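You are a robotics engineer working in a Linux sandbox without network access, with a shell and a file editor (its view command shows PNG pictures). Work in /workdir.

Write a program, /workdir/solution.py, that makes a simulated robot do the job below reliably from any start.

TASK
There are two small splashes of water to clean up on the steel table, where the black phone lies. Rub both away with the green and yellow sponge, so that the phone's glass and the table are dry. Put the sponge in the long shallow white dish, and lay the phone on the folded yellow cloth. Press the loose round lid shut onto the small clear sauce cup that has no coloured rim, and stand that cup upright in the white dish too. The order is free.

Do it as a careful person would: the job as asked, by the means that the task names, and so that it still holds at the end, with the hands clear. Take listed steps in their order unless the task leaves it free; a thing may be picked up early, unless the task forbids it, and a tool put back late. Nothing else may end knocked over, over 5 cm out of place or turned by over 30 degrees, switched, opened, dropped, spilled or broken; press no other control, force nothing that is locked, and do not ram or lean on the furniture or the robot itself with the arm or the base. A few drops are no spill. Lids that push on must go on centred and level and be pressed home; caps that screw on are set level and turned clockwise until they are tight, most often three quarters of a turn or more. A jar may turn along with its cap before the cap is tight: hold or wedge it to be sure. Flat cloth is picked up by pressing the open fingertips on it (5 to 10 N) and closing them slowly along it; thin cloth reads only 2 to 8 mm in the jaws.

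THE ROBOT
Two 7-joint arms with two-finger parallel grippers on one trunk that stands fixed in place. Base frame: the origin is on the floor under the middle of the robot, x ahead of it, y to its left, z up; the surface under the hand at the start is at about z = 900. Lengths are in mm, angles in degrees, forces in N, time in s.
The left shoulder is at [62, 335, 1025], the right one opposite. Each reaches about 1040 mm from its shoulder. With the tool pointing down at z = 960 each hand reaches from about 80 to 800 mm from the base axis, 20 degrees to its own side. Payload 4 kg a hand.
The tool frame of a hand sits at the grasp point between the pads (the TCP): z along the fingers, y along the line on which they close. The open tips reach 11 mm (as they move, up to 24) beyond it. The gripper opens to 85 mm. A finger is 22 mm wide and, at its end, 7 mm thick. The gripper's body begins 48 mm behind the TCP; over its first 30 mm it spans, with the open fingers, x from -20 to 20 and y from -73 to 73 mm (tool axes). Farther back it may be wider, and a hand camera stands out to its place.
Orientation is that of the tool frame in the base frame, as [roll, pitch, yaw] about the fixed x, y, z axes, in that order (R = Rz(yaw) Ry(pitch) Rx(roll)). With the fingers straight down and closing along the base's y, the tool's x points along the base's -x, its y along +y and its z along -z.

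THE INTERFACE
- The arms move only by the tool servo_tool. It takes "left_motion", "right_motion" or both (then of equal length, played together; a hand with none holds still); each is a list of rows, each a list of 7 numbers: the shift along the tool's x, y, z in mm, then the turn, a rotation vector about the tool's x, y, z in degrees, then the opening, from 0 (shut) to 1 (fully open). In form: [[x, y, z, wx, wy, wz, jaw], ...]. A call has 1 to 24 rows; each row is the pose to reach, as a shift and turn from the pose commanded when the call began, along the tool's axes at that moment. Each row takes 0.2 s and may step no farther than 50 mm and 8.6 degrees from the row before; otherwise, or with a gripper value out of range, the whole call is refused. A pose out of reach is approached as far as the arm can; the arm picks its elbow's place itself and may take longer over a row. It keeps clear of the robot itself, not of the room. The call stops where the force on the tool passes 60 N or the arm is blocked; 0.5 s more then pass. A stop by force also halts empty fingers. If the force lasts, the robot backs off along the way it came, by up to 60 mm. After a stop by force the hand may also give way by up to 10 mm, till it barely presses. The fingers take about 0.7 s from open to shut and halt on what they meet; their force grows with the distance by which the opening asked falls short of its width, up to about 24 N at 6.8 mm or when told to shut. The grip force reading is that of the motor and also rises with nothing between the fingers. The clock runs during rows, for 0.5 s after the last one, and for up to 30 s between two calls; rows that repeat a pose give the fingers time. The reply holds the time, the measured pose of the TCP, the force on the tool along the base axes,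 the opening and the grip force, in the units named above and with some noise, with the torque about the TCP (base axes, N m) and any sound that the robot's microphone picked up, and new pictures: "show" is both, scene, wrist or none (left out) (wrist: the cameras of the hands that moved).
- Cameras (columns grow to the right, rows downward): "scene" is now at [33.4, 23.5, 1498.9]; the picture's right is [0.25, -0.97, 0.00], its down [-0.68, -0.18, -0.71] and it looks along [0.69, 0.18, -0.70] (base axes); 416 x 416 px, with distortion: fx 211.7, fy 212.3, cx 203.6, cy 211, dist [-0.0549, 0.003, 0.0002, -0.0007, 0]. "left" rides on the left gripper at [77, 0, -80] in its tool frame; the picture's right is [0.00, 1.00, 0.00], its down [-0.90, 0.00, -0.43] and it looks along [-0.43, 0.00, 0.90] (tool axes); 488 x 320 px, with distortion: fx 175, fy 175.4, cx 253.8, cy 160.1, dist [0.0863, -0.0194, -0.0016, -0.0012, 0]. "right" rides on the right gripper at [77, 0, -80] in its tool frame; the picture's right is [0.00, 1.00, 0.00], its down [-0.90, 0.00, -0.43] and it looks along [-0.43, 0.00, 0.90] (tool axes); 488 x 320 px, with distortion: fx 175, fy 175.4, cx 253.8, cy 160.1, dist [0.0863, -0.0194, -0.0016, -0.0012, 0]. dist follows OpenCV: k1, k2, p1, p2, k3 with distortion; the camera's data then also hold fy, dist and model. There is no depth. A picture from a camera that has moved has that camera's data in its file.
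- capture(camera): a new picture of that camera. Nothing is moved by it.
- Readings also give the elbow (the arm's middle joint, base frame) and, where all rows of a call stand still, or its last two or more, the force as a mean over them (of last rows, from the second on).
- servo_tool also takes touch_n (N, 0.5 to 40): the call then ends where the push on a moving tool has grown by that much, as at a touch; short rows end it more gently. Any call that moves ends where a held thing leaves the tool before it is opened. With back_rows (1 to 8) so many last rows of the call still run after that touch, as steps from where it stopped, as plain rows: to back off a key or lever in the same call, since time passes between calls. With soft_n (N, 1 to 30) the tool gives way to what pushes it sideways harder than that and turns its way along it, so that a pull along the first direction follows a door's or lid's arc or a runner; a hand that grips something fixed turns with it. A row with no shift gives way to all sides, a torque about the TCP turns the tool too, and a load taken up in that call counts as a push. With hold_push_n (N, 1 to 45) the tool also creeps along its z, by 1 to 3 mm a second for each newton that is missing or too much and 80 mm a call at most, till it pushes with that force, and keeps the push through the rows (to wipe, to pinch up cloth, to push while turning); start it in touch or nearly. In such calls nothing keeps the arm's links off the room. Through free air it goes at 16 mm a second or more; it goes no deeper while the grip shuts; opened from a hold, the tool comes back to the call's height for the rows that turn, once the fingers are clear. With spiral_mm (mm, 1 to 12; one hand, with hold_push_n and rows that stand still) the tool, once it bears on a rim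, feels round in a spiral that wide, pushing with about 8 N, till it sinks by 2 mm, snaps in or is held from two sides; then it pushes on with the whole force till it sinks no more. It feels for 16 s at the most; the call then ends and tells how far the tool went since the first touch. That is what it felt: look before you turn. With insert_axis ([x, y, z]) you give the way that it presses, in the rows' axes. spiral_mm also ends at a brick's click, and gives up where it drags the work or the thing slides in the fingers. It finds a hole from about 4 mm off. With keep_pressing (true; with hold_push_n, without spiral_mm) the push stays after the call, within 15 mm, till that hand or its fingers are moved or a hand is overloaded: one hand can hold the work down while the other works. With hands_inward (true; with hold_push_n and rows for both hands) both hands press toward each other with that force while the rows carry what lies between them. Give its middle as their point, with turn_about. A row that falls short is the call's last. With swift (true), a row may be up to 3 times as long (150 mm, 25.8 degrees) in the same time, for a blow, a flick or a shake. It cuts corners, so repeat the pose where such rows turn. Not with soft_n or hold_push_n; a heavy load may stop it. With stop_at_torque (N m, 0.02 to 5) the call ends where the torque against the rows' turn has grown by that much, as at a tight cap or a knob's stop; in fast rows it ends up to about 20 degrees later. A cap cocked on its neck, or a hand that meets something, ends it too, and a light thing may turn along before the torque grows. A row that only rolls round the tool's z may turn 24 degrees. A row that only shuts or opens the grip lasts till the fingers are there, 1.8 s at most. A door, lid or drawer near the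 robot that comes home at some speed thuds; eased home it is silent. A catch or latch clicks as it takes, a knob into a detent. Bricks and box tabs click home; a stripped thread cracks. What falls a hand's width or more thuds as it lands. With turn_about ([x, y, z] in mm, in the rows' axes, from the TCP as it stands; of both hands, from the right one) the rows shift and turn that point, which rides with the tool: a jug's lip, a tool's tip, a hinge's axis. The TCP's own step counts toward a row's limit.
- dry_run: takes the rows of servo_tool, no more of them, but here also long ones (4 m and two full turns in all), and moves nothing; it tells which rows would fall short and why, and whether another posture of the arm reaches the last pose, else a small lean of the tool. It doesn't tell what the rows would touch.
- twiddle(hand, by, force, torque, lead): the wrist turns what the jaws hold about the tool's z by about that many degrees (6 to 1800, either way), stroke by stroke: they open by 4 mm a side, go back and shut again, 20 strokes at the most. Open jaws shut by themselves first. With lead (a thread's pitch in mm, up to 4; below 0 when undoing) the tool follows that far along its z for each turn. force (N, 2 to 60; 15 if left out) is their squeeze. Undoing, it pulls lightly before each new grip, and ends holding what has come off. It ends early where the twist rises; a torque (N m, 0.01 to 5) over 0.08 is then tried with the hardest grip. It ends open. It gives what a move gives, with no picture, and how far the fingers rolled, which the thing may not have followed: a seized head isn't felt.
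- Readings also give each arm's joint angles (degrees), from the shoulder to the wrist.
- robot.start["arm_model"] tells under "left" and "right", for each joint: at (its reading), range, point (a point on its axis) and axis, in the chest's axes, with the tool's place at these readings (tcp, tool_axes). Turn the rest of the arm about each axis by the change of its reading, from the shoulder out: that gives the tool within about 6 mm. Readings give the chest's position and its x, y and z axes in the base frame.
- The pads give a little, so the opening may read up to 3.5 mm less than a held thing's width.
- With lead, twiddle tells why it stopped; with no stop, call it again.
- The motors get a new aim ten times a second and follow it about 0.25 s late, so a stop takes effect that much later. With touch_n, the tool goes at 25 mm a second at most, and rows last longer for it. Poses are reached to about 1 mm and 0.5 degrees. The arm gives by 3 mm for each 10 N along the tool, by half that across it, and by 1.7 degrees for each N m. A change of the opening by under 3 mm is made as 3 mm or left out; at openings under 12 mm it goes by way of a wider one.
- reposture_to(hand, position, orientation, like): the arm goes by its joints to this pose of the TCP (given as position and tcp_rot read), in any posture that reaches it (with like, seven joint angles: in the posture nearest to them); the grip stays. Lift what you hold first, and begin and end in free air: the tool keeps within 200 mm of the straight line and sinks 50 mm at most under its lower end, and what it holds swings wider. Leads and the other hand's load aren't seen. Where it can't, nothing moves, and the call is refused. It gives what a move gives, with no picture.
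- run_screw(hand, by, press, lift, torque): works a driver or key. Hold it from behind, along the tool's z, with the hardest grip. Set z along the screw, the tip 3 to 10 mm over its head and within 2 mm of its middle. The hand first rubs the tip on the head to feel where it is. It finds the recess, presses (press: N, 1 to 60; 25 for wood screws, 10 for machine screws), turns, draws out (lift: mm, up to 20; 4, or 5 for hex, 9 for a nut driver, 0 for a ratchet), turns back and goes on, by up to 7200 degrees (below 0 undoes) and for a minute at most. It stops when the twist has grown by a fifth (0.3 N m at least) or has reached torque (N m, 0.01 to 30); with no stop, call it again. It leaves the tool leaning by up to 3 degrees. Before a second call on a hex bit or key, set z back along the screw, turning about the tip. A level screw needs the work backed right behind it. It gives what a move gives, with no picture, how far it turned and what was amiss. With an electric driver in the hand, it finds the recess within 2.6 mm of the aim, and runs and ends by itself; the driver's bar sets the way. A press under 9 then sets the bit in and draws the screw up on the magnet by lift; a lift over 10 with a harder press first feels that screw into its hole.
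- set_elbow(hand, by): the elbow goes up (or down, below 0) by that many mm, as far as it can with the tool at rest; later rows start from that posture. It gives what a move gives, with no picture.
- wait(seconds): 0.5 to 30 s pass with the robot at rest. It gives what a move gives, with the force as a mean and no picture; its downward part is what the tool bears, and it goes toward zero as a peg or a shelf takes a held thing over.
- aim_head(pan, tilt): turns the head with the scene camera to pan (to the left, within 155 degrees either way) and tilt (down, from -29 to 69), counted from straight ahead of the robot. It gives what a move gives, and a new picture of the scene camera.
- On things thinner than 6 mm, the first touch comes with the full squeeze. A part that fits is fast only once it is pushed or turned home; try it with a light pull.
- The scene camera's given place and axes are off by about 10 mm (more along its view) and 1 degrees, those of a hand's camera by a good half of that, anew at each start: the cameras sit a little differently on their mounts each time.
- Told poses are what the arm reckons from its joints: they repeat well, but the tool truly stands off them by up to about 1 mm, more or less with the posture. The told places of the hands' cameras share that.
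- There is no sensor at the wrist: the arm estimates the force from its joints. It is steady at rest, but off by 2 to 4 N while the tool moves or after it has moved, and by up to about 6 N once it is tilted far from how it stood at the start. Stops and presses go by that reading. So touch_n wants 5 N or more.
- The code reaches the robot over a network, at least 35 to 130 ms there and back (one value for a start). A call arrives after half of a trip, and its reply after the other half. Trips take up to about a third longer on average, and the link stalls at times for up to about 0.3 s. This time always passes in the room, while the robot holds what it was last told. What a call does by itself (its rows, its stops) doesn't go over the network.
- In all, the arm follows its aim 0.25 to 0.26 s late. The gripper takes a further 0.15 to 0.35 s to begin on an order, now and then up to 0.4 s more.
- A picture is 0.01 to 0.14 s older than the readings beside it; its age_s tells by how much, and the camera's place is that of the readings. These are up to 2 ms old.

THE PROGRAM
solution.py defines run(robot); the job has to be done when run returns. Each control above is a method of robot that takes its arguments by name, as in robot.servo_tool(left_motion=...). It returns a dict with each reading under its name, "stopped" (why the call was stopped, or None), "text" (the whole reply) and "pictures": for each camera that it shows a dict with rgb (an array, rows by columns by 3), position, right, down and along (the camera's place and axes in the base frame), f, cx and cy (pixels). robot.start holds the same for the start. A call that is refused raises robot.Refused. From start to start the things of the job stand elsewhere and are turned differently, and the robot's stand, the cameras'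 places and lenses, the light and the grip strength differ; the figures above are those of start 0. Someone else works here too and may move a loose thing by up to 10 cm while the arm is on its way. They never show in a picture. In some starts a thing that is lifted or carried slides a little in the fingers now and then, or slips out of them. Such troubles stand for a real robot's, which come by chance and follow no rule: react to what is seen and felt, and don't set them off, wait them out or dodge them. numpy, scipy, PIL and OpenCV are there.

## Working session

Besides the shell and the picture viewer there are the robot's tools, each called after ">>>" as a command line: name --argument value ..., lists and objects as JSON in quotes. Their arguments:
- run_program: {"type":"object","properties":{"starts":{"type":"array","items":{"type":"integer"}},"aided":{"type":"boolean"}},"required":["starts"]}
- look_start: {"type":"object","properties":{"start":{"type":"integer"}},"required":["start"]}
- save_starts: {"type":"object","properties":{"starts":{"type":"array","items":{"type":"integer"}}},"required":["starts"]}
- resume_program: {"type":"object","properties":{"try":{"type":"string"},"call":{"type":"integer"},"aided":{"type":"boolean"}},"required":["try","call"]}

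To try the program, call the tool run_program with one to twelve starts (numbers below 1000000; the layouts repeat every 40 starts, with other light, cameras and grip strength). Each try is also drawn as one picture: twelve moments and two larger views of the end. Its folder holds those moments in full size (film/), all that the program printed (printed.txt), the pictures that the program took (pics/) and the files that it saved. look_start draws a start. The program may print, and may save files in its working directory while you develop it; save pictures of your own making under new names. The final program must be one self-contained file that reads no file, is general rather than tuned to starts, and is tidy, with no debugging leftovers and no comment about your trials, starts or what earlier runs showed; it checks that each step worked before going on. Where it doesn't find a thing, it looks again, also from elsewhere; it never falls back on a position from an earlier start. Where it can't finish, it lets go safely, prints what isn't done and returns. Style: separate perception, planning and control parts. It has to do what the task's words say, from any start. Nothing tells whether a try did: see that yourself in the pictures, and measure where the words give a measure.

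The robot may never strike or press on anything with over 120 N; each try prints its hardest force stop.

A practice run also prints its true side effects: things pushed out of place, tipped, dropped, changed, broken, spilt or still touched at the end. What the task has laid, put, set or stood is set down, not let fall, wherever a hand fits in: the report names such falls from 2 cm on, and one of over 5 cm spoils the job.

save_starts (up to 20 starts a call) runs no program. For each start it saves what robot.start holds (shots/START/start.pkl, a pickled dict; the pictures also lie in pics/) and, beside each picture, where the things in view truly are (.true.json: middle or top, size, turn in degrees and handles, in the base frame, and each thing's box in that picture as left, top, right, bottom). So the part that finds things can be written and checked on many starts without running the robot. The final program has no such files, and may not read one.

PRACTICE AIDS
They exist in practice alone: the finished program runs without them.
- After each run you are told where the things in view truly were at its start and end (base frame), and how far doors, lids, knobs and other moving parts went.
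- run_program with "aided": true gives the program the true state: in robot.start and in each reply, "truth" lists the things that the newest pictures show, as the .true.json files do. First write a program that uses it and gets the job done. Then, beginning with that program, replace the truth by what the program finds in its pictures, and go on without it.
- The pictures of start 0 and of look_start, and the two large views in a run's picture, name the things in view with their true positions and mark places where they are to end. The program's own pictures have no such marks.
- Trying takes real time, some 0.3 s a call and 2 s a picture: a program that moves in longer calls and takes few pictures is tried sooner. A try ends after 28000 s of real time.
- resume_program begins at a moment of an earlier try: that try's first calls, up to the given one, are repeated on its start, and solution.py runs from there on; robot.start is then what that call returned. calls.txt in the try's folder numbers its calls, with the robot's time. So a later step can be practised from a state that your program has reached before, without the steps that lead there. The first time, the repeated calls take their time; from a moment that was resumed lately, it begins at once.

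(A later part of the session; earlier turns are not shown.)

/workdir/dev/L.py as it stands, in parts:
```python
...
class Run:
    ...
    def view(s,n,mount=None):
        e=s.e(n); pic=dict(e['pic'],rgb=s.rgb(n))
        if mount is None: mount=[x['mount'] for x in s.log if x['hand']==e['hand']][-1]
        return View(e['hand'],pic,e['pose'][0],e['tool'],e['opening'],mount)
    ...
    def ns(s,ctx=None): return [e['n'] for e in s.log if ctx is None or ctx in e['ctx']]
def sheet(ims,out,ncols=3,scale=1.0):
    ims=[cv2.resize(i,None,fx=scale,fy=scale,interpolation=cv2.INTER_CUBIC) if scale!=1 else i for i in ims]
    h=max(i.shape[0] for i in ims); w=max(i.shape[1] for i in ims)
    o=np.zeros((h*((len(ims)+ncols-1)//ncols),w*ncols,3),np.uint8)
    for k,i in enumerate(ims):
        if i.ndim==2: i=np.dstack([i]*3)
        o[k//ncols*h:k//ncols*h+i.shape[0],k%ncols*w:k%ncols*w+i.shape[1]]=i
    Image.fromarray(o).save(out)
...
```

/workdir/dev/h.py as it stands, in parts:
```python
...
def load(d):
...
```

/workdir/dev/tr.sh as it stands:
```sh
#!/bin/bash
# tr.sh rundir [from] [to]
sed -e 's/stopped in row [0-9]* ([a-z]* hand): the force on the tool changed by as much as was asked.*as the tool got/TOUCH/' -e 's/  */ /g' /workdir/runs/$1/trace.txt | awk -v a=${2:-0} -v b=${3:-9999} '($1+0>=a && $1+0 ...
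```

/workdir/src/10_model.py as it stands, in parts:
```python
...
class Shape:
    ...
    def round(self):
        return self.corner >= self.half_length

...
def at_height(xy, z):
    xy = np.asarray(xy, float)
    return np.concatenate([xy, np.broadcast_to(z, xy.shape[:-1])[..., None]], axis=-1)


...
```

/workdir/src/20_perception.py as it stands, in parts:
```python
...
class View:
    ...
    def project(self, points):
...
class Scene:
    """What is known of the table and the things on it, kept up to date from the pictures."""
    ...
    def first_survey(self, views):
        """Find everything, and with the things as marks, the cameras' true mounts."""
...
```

```bash
cd /workdir && dev/tr.sh 018_start38 44 142 140 | grep -v ' \. [lr] ' | grep -v 'match -> \(cloth\|dish\|sponge\|phone\)' | cut -c1-130
```

```text
 45 90.9 truth moved sauce cup lid [730.0, 30.0, 905.0] -> [730.0, 29.0, 940.0] 0
 46 90.9 see_hold -> off [-1.1 -0.7] turn 0.0 w 77.4 lid [731.5 29.8] yaw 30 base 935.1 s=1.00 err [1.5 0.8] z 940.0 tilt 0
 46 90.9 fit_lid
 46 90.9 bring cup 
 47 91.9 truth moved sauce cup lid [730.0, 29.0, 940.0] -> [731.0, 30.0, 947.0] 0
 48 94.6 truth moved sauce cup lid [731.0, 30.0, 947.0] -> [478.0, -35.0, 943.0] 1
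 49 94.6 see_hold -> off [-0.8 -0.5] turn 0.0 w 76.8 lid [478.9 -32.3] yaw 75 base 941.8 s=1.00 err [0.9 2.7] z 942.0 tilt 1
 49 94.6 match -> cup [431. 121.3] yaw -0 base 900.0 s=0.56 err [65. 89.3] z 920.0 tilt 0
 50 95.6 truth moved sauce cup lid [478.0, -35.0, 942.0] -> [478.0, -34.0, 949.0] 1
 51 97.8 truth moved sauce cup lid [478.0, -34.0, 949.0] -> [477.0, 41.0, 950.0] 1
 52 97.8 see_hold -> off [-1.3 -0.7] turn 0.0 w 76.8 lid [476.7 42.8] yaw 120 base 949.0 s=1.00 err [-0.3 1.8] z 950.0 tilt 1
 52 97.8 match -> cup [409. 182.7] yaw 0 base 900.0 s=0.60 err [ 43. 150.7] z 920.0 tilt 0
 53 100.8 truth moved sauce cup lid [477.0, 41.0, 950.0] -> [407.0, 92.0, 950.0] 1
 54 100.8 see_hold -> off [-1. -0.3] turn 0.0 w 76.8 lid [409. 93.6] yaw 60 base 949.7 s=1.00 err [2. 1.6] z 950.0 tilt 1
 54 100.8 match -> cup [368.7 250.3] yaw -0 base 900.0 s=0.44 err [ 2.7 218.3] z 920.0 tilt 0
 55 102.4 truth moved sauce cup lid [407.0, 92.0, 950.0] -> [473.0, 68.0, 949.0] 1
 56 102.4 see_hold -> off [-1.3 -0.9] turn 0.0 w 76.8 lid [475. 69.4] yaw 60 base 948.5 s=1.00 err [2. 1.4] z 949.0 tilt 1
 56 102.4 match -> cup [433.9 226.6] yaw 0 base 900.0 s=0.48 err [ 67.9 194.6] z 920.0 tilt 0
 57 105.2 truth moved sauce cup lid [473.0, 68.0, 949.0] -> [488.0, 134.0, 905.0] 0
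 57 105.2 !! Trouble('the right arm did not arrive (stopped in row 11 (right hand): the held thing left the tool; the commanded po
 57 105.2 take_stock
 57 105.2 let_go
 82 143.3 match -> shut cup [367.3 31.9] yaw 0 base 900.0 s=0.38 err [-120.7 -102.1] z 905.0 tilt 0
 82 143.3 match -> lid [489.4 135.1] yaw -0 base 900.0 s=0.73 err [1.4 1.1] z 905.0 tilt 0
 82 143.3 match -> cup [367.1 32.5] yaw -0 base 900.0 s=0.50 err [1.1 0.5] z 920.0 tilt 0
 82 143.3 inspect lid
 85 160.4 match -> lid [488.5 135.8] yaw -0 base 900.0 s=0.85 err [0.5 1.8] z 905.0 tilt 0
 85 160.4 inspect cup
 87 163.7 match -> cup [366.7 33.2] yaw 0 base 900.0 s=0.78 err [0.7 1.2] z 920.0 tilt 0
 87 163.7 shut_cup
 87 163.7 pick lid 
 91 176.2 match -> lid [489.3 134.6] yaw -0 base 900.0 s=0.71 err [1.3 0.6] z 905.0 tilt 0
 92 177.3 line_up -> right lean 20.0 heading 45 stretch 561
 97 183.9 truth moved sauce cup lid [488.0, 134.0, 905.0] -> [489.0, 134.0, 947.0] 1
 98 183.9 see_hold -> off [-0.8 -0.2] turn 0.0 w 76.8 lid [489.9 135. ] yaw 45 base 942.9 s=1.00 err [0.9 1. ] z 947.0 tilt 1
 98 183.9 fit_lid
 98 183.9 bring cup 
 99 184.8 truth moved sauce cup lid [489.0, 134.0, 947.0] -> [489.0, 134.0, 952.0] 1
100 187.2 truth moved sauce cup lid [489.0, 134.0, 952.0] -> [412.0, -46.0, 954.0] 0
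101 187.2 see_hold -> off [-1. -0.7] turn 0.0 w 76.8 lid [412.9 -45.3] yaw 60 base 949.0 s=1.00 err [0.9 0.7] z 954.0 tilt 0
101 187.2 match -> cup [383.3 113.9] yaw -0 base 900.0 s=0.54 err [17.3 81.9] z 920.0 tilt 0
102 189.1 truth moved sauce cup lid [412.0, -46.0, 954.0] -> [426.0, 35.0, 953.0] 0
103 189.1 see_hold -> off [-1.6 -1.1] turn 0.0 w 76.8 lid [427.6 35.8] yaw 75 base 948.6 s=1.00 err [0.6 0.8] z 953.0 tilt 0
103 189.1 match -> cup [388. 178.9] yaw 0 base 900.0 s=0.52 err [ 22. 146.9] z 920.0 tilt 0
104 190.6 truth moved sauce cup lid [427.0, 35.0, 953.0] -> [433.0, 100.0, 954.0] 1
105 190.6 see_hold -> off [-1.4 0.5] turn 0.0 w 76.8 lid [432.4 101.3] yaw 90 base 949.1 s=1.00 err [0.4 1.3] z 954.0 tilt 1
105 190.6 match -> cup [381.5 236.5] yaw 0 base 900.0 s=0.44 err [ 15.5 204.5] z 920.0 tilt 0
106 192.1 truth moved sauce cup lid [432.0, 100.0, 954.0] -> [501.0, 113.0, 955.0] 0
107 192.1 see_hold -> off [-1.4 -0.5] turn 0.0 w 76.8 lid [501.4 113.6] yaw 90 base 949.9 s=1.00 err [0.4 1.6] z 955.0 tilt 0
107 192.1 match -> cup [445.5 248.3] yaw 0 base 900.0 s=0.58 err [ 79.5 216.3] z 920.0 tilt 0
108 193.8 truth moved sauce cup lid [501.0, 112.0, 955.0] -> [490.0, 169.0, 954.0] 1
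109 193.8 see_hold -> off [-1.6 -0.4] turn 0.0 w 76.8 lid [490.1 169.8] yaw 90 base 948.7 s=1.00 err [0.1 0.8] z 954.0 tilt 1
109 193.8 match -> cup [434.4 292.5] yaw -0 base 900.0 s=0.48 err [ 68.4 260.5] z 920.0 tilt 0
110 195.6 truth moved sauce cup lid [490.0, 169.0, 954.0] -> [479.0, 214.0, 954.0] 0
111 195.6 see_hold -> off [-0.1 -0.5] turn 0.0 w 76.8 lid [480.7 215.8] yaw 60 base 949.4 s=1.00 err [1.7 0.8] z 954.0 tilt 0
111 195.6 match -> cup [443. 321.4] yaw -0 base 900.0 s=0.62 err [ 77. 289.4] z 920.0 tilt 0
112 197.2 truth moved sauce cup lid [479.0, 215.0, 954.0] -> [441.0, 230.0, 954.0] 1
113 197.2 see_hold -> off [ 0.3 -0.4] turn 0.0 w 76.8 lid [442.8 232. ] yaw 45 base 949.3 s=1.00 err [1.8 2. ] z 954.0 tilt 1
113 197.2 match -> cup [419.7 324.7] yaw -0 base 900.0 s=0.60 err [ 53.7 292.7] z 920.0 tilt 0
114 198.8 truth moved sauce cup lid [441.0, 230.0, 954.0] -> [418.0, 232.0, 953.0] 1
115 198.8 see_hold -> off [-0.4 -0.5] turn 0.0 w 76.8 lid [419.6 233.6] yaw 60 base 948.5 s=1.00 err [1.6 1.6] z 953.0 tilt 1
115 198.8 match -> cup [434. 394.6] yaw 0 base 904.0 s=0.54 err [ 68. 362.6] z 920.0 tilt 0
115 198.8 set_aside
116 201.0 truth moved sauce cup lid [418.0, 232.0, 953.0] -> [460.0, 178.0, 940.0] 0
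116 201.0 set_down lid [460. 180.] yaw 90 base 900.0 s=1.00 err [0. 2.] z 940.0 tilt 0
117 202.8 truth moved sauce cup lid [460.0, 178.0, 940.0] -> [460.0, 178.0, 915.0] 0
118 206.0 truth moved sauce cup lid [460.0, 178.0, 915.0] -> [460.0, 178.0, 905.0] 0
118 206.0 lower -> -0.2
121 209.1 match -> lid [460.3 179.3] yaw 0 base 900.0 s=0.87 err [0.3 1.3] z 905.0 tilt 0
121 209.1 shut_cup
121 209.1 pick lid 
125 219.8 match -> lid [460.5 180.2] yaw -0 base 900.0 s=0.80 err [0.5 2.2] z 905.0 tilt 0
126 221.4 line_up -> left lean 20.0 heading -15 stretch 372
131 228.6 truth moved sauce cup lid [461.0, 180.0, 905.0] -> [461.0, 180.0, 939.0] 0
132 228.6 see_hold -> off [-2.1 1.3] turn 0.0 w 78.1 lid [461. 181.3] yaw -15 base 935.0 s=1.00 err [-0. 1.3] z 939.0 tilt 0
132 228.6 fit_lid
132 228.6 bring cup 
133 229.8 truth moved sauce cup lid [461.0, 180.0, 939.0] -> [461.0, 180.0, 957.0] 0
134 233.8 truth moved sauce cup lid [461.0, 180.0, 957.0] -> [434.0, 482.0, 957.0] 0
135 233.8 see_hold -> off [-2.3 1.1] turn 0.0 w 78.1 lid [433.6 483.2] yaw -30 base 953.4 s=1.00 err [-0.4 1.2] z 957.0 tilt 0
135 233.8 match -> cup [365.8 396.8] yaw -0 base 900.0 s=0.40 err [ -0.2 364.8] z 920.0 tilt 0
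136 236.5 truth moved sauce cup lid [434.0, 482.0, 957.0] -> [519.0, 541.0, 957.0] 0
137 236.5 see_hold -> off [-2.6 1.2] turn 0.0 w 78.1 lid [518.3 542.8] yaw -30 base 953.4 s=1.00 err [-0.7 1.8] z 957.0 tilt 0
137 236.5 match -> cup [433. 407.3] yaw 0 base 904.0 s=0.37 err [ 67. 375.3] z 920.0 tilt 0
138 239.4 truth moved sauce cup lid [519.0, 541.0, 957.0] -> [401.0, 342.0, 957.0] 1
139 239.4 see_hold -> off [-3.6 1.4] turn 0.0 w 77.1 lid [401.6 343.9] yaw -30 base 952.5 s=1.00 err [-0.4 1.9] z 957.0 tilt 1
139 239.4 match -> cup [549.3 359.6] yaw 0 base 900.0 s=0.34 err [183.3 327.6] z 920.0 tilt 0
139 239.4 !! Trouble('the cup is not where it was')
139 239.4 take_stock
139 239.4 let_go
139 239.4 set_aside
140 242.0 truth moved sauce cup lid [402.0, 342.0, 957.0] -> [460.0, 178.0, 958.0] 1
140 242.0 set_down lid [460. 180.] yaw 0 base 900.0 s=1.00 err [0. 2.] z 958.0 tilt 1
141 244.4 truth moved sauce cup lid [460.0, 178.0, 958.0] -> [461.0, 179.0, 914.0] 1
142 247.3 truth moved sauce cup lid [461.0, 179.0, 914.0] -> [461.0, 179.0, 906.0] 1
142 247.3 lower -> 1.1
```

```bash
cd /workdir && python - <<'EOF'
import sys; sys.path.insert(0,'/workdir/dev')
from L import *
r=Run('018_start27'); last=None
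for e in r.log:
    t=e['truth'].get('lid side flap'); 
    if e['n']>100: print(e['n'],e['ctx'][-2:],e['hand'],e['pose'][0],round(e['pose'][1]),round(e['pose'][2]),t and t['centre'])
EOF
dev/tr.sh 018_start27 169 190 140 | grep -v see_hold
```

```text
102 ['rub_phone', 'bring'] right [ 796.1 -207.6  969.7] 15 31 [845.0, -413.0, 964.0]
110 ['rub_phone', 'rub'] right [ 795.5 -207.8  968.8] 14 31 [710.0, -401.0, 930.0]
112 ['rub_phone', 'bring'] right [ 665.6 -210.   970.1] 14 31 [600.0, -559.0, 908.0]
114 ['rub_phone', 'bring'] right [ 794.8 -205.6  969.2] 15 31 [845.0, -413.0, 964.0]
122 ['rub_phone', 'rub'] right [ 794.1 -207.8  969.7] 14 31 [710.0, -401.0, 930.0]
130 ['rub_table', 'rub'] right [ 556.6 -149.9  969.2] 14 31 [600.0, -559.0, 908.0]
138 ['rub_table', 'rub'] right [ 555.7 -150.6  969.2] 15 31 [600.0, -559.0, 908.0]
146 ['rub_table', 'rub'] right [ 555.6 -151.2  968.2] 14 31 [600.0, -559.0, 908.0]
149 ['wipe_up', 'bring'] right [500.  305.3 975.6] 7 32 [874.0, 275.0, 1016.0]
151 ['wipe_up', 'bring'] right [499.8 303.5 975.4] 7 31 [874.0, 275.0, 1016.0]
157 ['wipe_up', 'set_down'] right [ 465.5  298.6 1001.7] 7 31 [874.0, 275.0, 1016.0]
159 ['stow_phone', 'check_dry'] right [ 521.7 -166.6  971.9] 20 25 [600.0, -559.0, 908.0]
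161 ['stow_phone', 'check_dry'] right [ 499.3 -104.7 1000.3] 2 26 [640.0, -332.0, 933.0]
163 ['stow_phone', 'check_dry'] right [ 545.4 -228.2  999.2] 39 26 [600.0, -559.0, 908.0]
165 ['stow_phone', 'check_dry'] right [ 756.6 -217.6 1002. ] 10 25 [845.0, -413.0, 964.0]
167 ['stow_phone', 'check_dry'] right [ 746.8 -150.5 1029.6] -9 26 [845.0, -413.0, 964.0]
169 ['stow_phone', 'check_dry'] right [ 769.2 -280.7 1029.2] 28 26 [886.0, -480.0, 977.0]
171 ['line_up', 'pull_closer'] right [ 805.5 -207.1  990.6] 1 36 [710.0, -401.0, 930.0]
177 ['line_up', 'pull_closer'] right [ 755.5 -209.2  986.2] 2 36 [845.0, -413.0, 964.0]
179 ['pull_closer', 'inspect'] right [ 652.5 -220.9 1002.7] 11 26 [845.0, -413.0, 964.0]
181 ['pick', 'line_up'] right [ 713.8 -258.3  972.3] 91 41 [599.0, -563.0, 907.0]
185 ['stow_phone', 'pick'] right [ 711.8 -208.8  918.8] 92 41 [599.0, -563.0, 907.0]
188 ['stow_phone', 'pick'] right [ 712.  -209.2  953.3] 91 41 [637.0, -335.0, 933.0]
190 ['stow_phone', 'bring'] right [707.2  99.4 955. ] 32 41 [637.0, -335.0, 933.0]
192 ['stow_phone', 'bring'] right [788.4 145.  953.9] 33 41 [874.0, 275.0, 1016.0]
198 ['stow_phone', 'set_down'] right [749.8 120.6 994.5] 33 41 [874.0, 275.0, 1016.0]
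199 ['check'] right [749.8 120.6 994.5] 33 41 [874.0, 275.0, 1016.0]
200 ['check'] right [749.8 120.6 994.5] 33 41 [874.0, 275.0, 1016.0]
201 ['check'] right [749.8 120.6 994.5] 33 41 [874.0, 275.0, 1016.0]
205 ['check', 'inspect'] left [ 452.9  357.1 1044.3] 3 25 [599.0, -563.0, 907.0]
206 ['check'] left [ 452.9  357.1 1044.3] 3 25 [599.0, -563.0, 907.0]
207 ['check'] left [ 452.9  357.1 1044.3] 3 25 [599.0, -563.0, 907.0]
169 296.0 match -> phone [ 804.1 -208. ] yaw 91 base 900.0 s=0.94 err [ 3.1 -2. ] z 904.0 tilt 0
169 296.0 wetness -> phone 0.23
169 296.0 pick phone 
169 296.0 pull_closer phone
170 298.6 . r [ 805.5 -207.1 990.6] F [-0.8 -0.5 -1.5] w 85.2 
171 298.6 match -> phone [ 803.1 -208.1] yaw 92 base 900.0 s=0.95 err [ 2.1 -2.1] z 904.0 tilt 0
172 300.0 . r [ 839.6 -207.5 941.3] F [-0.9 -0.2 -2. ] w 85.2 
173 301.6 . r [ 852.8 -207.3 923.7] F [-1.5 -0.2 -1.1] w 85.2 
174 303.1 . r [ 857.4 -206.3 917.2] F [-2.4 -0.2 -1.2] w 85.2 
175 305.9 truth moved mobile phone [801.0, -206.0, 904.0] -> [710.0, -210.0, 904.0] 0
175 305.9 . r [ 755.8 -209.4 917.8] F [ 1.9 -0.2 0.2] w 85.2 
176 307.7 . r [ 755.5 -209.2 986.2] F [-1.2 -0.5 -2.3] w 85.2 
177 307.7 match -> phone [ 674.1 -234.4] yaw 7 base 900.0 s=0.44 err [-34.9 -24.4] z 904.0 tilt 0
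177 307.7 inspect phone
179 309.5 match -> phone [ 712.7 -210.6] yaw 91 base 900.0 s=0.93 err [ 3.7 -0.6] z 904.0 tilt 0
181 314.2 match -> phone [ 712.1 -207.5] yaw 92 base 900.0 s=0.95 err [3.1 2.5] z 904.0 tilt 0
182 315.2 line_up -> right lean 41.0 heading 92 stretch 673
183 317.4 . r [ 711.9 -213.6 924.8] F [-1.3 0.4 -1.3] w 85.2 
184 318.8 . r [ 711.8 -208.8 918.8] F [ 0.3 -0.1 -0.1] w 85.2 
187 321.6 truth moved mobile phone [711.0, -209.0, 904.0] -> [711.0, -209.0, 938.0] 0
188 321.6 bring cloth 
189 325.2 truth moved mobile phone [711.0, -209.0, 938.0] -> [707.0, 99.0, 938.0] 0
190 325.2 match -> cloth [790.5 144.3] yaw 2 base 900.0 s=0.92 err [ 2.5 -1.7] z 910.0 tilt 0
```

View /workdir/runs/018_start27/film.png

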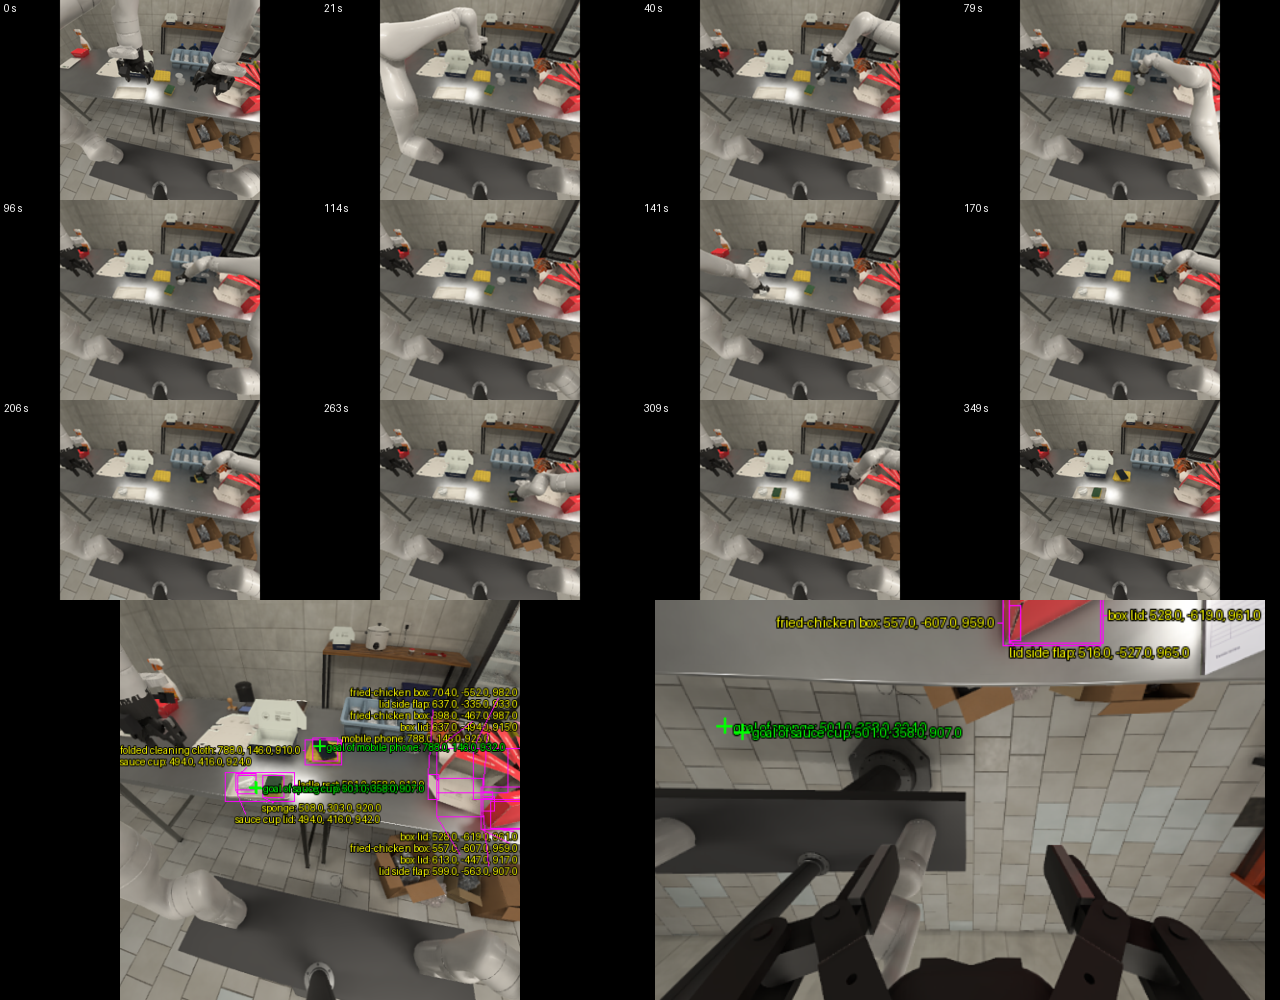

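```bash
cd /workdir && python - <<'EOF'
import sys; sys.path.insert(0,'/workdir/dev')
from L import *
import json
T={}
for f in glob.glob('shots/0/pics/*.true.json')+glob.glob('shots/27/pics/*.true.json')+glob.glob('shots/9/pics/*.true.json'):
    j=json.load(open(f)); j=j if isinstance(j,list) else j.get('things',j)
    for t in j:
        if any(k in t['name'] for k in('box','flap','tray')): print(f[:9],{k:v for k,v in t.items() if k in('name','centre','size','yaw')})
r=Run('018_start27'); V=[r.view(n) for n in r.ns()[:10]]; sc=Scene(); sc.first_survey(V)
g=sc.table.grid; ims=[]
rgb=[]
for v in V:
    u,w=v.project(at_height(g.xy,900.)); rgb.append(np.where(cv2.remap(v.clear,u,w,0)[...,None]>0,np.exp(cv2.remap(v.colours,u,w,1))-10,np.nan))
im=np.uint8(np.nan_to_num(np.nanmedian(rgb,0)).clip(0,255)); im[...,2]=np.where(sc.table._clutter>0,im[...,2],255)
sheet([im[::-1,::-1]],'dev/v.png',1,2.5)
EOF
cat runs/018_start27/calls.txt | sed -n 178,183p | cut -c1-200
```

```text
shots/0/p {'name': 'lid side flap', 'centre': [640.0, -332.0, 933.0]}
shots/0/p {'name': 'box lid', 'centre': [615.0, -444.0, 916.0]}
shots/0/p {'name': 'fried-chicken box', 'centre': [699.0, -465.0, 987.0], 'size': [196.0, 123.0, 63.0], 'yaw': 80.0}
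shots/0/p {'name': 'lid side flap', 'centre': [640.0, -332.0, 933.0]}
shots/0/p {'name': 'box lid', 'centre': [615.0, -444.0, 916.0]}
shots/0/p {'name': 'fried-chicken box', 'centre': [699.0, -465.0, 987.0], 'size': [196.0, 123.0, 63.0], 'yaw': 80.0}
shots/0/p {'name': 'lid side flap', 'centre': [640.0, -332.0, 933.0]}
shots/0/p {'name': 'box lid', 'centre': [615.0, -444.0, 916.0]}
shots/0/p {'name': 'fried-chicken box', 'centre': [699.0, -465.0, 987.0], 'size': [196.0, 123.0, 63.0], 'yaw': 80.0}
shots/27/ {'name': 'lid side flap', 'centre': [640.0, -332.0, 933.0]}
shots/27/ {'name': 'lid side flap', 'centre': [640.0, -332.0, 933.0]}
shots/27/ {'name': 'lid side flap', 'centre': [640.0, -332.0, 933.0]}
shots/9/p {'name': 'lid side flap', 'centre': [590.0, -332.0, 933.0]}
shots/9/p {'name': 'lid side flap', 'centre': [824.0, 275.0, 1016.0]}
shots/9/p {'name': 'rice meal box', 'centre': [735.0, 395.0, 929.0], 'size': [212.0, 139.0, 57.0], 'yaw': -88.0}
shots/9/p {'name': 'lid side flap', 'centre': [590.0, -332.0, 933.0]}
shots/9/p {'name': 'lid side flap', 'centre': [824.0, 275.0, 1016.0]}
shots/9/p {'name': 'rice meal box', 'centre': [735.0, 395.0, 929.0], 'size': [212.0, 139.0, 57.0], 'yaw': -88.0}
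shots/9/p {'name': 'lid side flap', 'centre': [590.0, -332.0, 933.0]}
shots/9/p {'name': 'lid side flap', 'centre': [824.0, 275.0, 1016.0]}
shots/9/p {'name': 'rice meal box', 'centre': [735.0, 395.0, 929.0], 'size': [212.0, 139.0, 57.0], 'yaw': -88.0}
178 309.5 s servo_tool
179 309.6 s capture
180 314.2 s servo_tool
181 314.2 s capture
182 315.2 s servo_tool
183 317.4 s servo_tool<stdin>:14: RuntimeWarning: All-NaN slice encountered
```

View /workdir/dev/v.png

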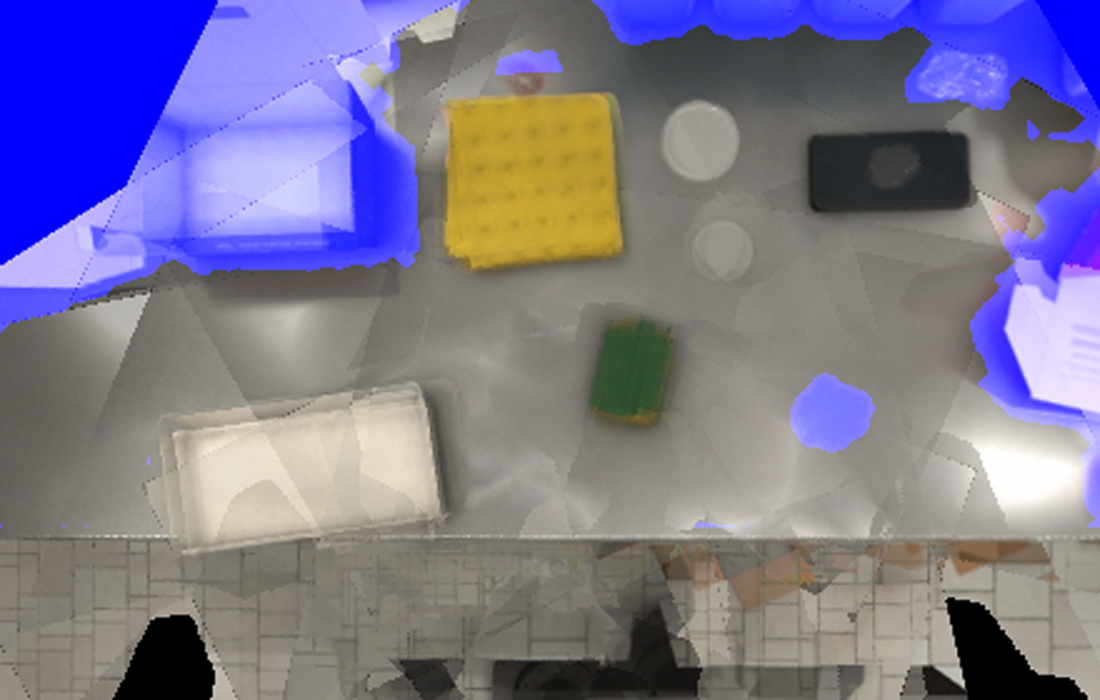

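```bash
cd /workdir && cat dev/p1.py | head -50; cat dev/tab.py | head -20
```

```text
import numpy as np, cv2, pickle, math, glob
from scipy.spatial.transform import Rotation as Rot
from scipy.optimize import least_squares
def tip(w): return 24.2-57.15*(1-math.sqrt(1-((w/2-5)/57.15)**2))
class View:
    def __init__(s,pic,cam,p=None,R=None,w=85):
        s.pic=pic; s.cam=cam; s.rgb=pic['rgb']; s.o0=np.array(pic['position'],float)
        A=np.array([pic['right'],pic['down'],pic['along']],float).T; u,_,vt=np.linalg.svd(A); s.A0=u@vt
        s.K=np.array([[pic['f'],0,pic['cx']],[0,pic['fy'],pic['cy']],[0,0,1.]]); s.dist=np.array(pic['dist'],float)
        s.p,s.R,s.w=p,R,w; s.set(np.zeros(6))
    def set(s,m):
        s.o=s.o0+s.A0@m[:3]; s.A=s.A0@Rot.from_rotvec(np.radians(m[3:])).as_matrix()
    def project(s,X):
        D=(X-s.o)@s.A; z=np.maximum(D[...,2],1e-3); x=D[...,0]/z; y=D[...,1]/z
        k1,k2,p1,p2,k3=s.dist; r2=x*x+y*y; far=r2>3.2; r2=np.minimum(r2,3.2); k=1+r2*(k1+r2*(k2+r2*k3))
        u=s.K[0,0]*(x*k+2*p1*x*y+p2*(r2+2*x*x))+s.K[0,2]; v=s.K[1,1]*(y*k+p1*(r2+2*y*y)+2*p2*x*y)+s.K[1,2]
        return np.clip(u,-3000,3000).astype('f4'),np.clip(v,-3000,3000).astype('f4')
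    def rays(s,uv):
        n=cv2.undistortPointsIter(np.asarray(uv,'f8').reshape(-1,1,2),s.K,s.dist,None,None,(3,30,1e-8)).reshape(-1,2)
        return np.c_[n,np.ones(len(n))]
    def mask(s):
        m=np.full(s.rgb.shape[:2],255,'u1')
        if s.p is None: return m
        t=tip(s.w); h=s.w/2
        parts=[[(x,g*y,z) for x,y,z in [(12,h,t),(-12,h,t),(12,h+10,t),(12,h,t-38),(-12,h,t-38),(14,h+20,t-38)]] for g in(-1,1)]
        parts+=[[(x,g*y,z) for x,y,z in [(20,h-8,t-38),(-20,h-8,t-38),(20,h+22,t-36),(20,78,-65),(20,8,-70),(-20,8,-70)]] for g in(-1,1)]
        for P in parts:
            u,v=s.project(s.p+np.array(P,float)@s.R.T)
            cv2.fillConvexPoly(m,cv2.convexHull(np.c_[u,v].astype('i4')),0)
        return cv2.erode(m,np.ones((7,7),'u1'))
    def ortho(s,B,z,res):
        x0,x1,y0,y1=B
        X=np.stack(np.broadcast_arrays(np.arange(x1,x0,-res)[:,None],np.arange(y1,y0,-res)[None,:],z),-1).astype(float)
        u,v=s.project(X)
        return cv2.remap(s.rgb,u,v,cv2.INTER_CUBIC,borderMode=cv2.BORDER_REPLICATE),cv2.remap(s.mask(),u,v,cv2.INTER_NEAREST)>0
def load(d):
    L=pickle.load(open(d+'/log.pkl','rb')); V=[]; T={}
    for r in L[1:]:
        cam=list(r['pictures'])[0]; v=View(r['pictures'][cam],cam,r.get('p'),r.get('R'),r.get('open',85)); v.tag=r['tag']; V.append(v)
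        for t in r['truth']:
            if 'centre' in t: T[t['name']]=t
    return V,T
def sift_cal(V,verbose=False):
    sift=cv2.SIFT_create(contrastThreshold=0.015); F=[]
    for v in V:
        g=cv2.cvtColor(v.rgb,cv2.COLOR_RGB2GRAY)
        k,d=sift.detectAndCompute(g,cv2.erode(v.mask(),np.ones((15,15),'u1')))
        r=v.rays([a.pt for a in k]); F.append((r/np.linalg.norm(r,axis=1)[:,None],d))
    M=[]
    for i in range(len(V)):
import json,glob,pickle
for s in range(40):
    T={}
    for c in ['scene','left','right']:
        for t in json.load(open(f'shots/{s}/pics/000_{c}.true.json'))['things']:
            if 'centre' in t: T[t['name']]=t
    d=pickle.load(open(f'shots/{s}/start.pkl','rb'))
    out=f"{s:2d} "
    for n in ['sponge','ladle rest','sauce cup','mobile phone','folded cleaning cloth','fried-chicken box']:
        t=T.pop(n,None)
        if t is None: out+=f"| {n[:6]} none ";continue
        out+=f"| {n[:6]} {[int(v) for v in t['centre']]} {t.get('yaw','')} "
    print(out, [k for k in T if k not in('box lid','lid side flap')])
```

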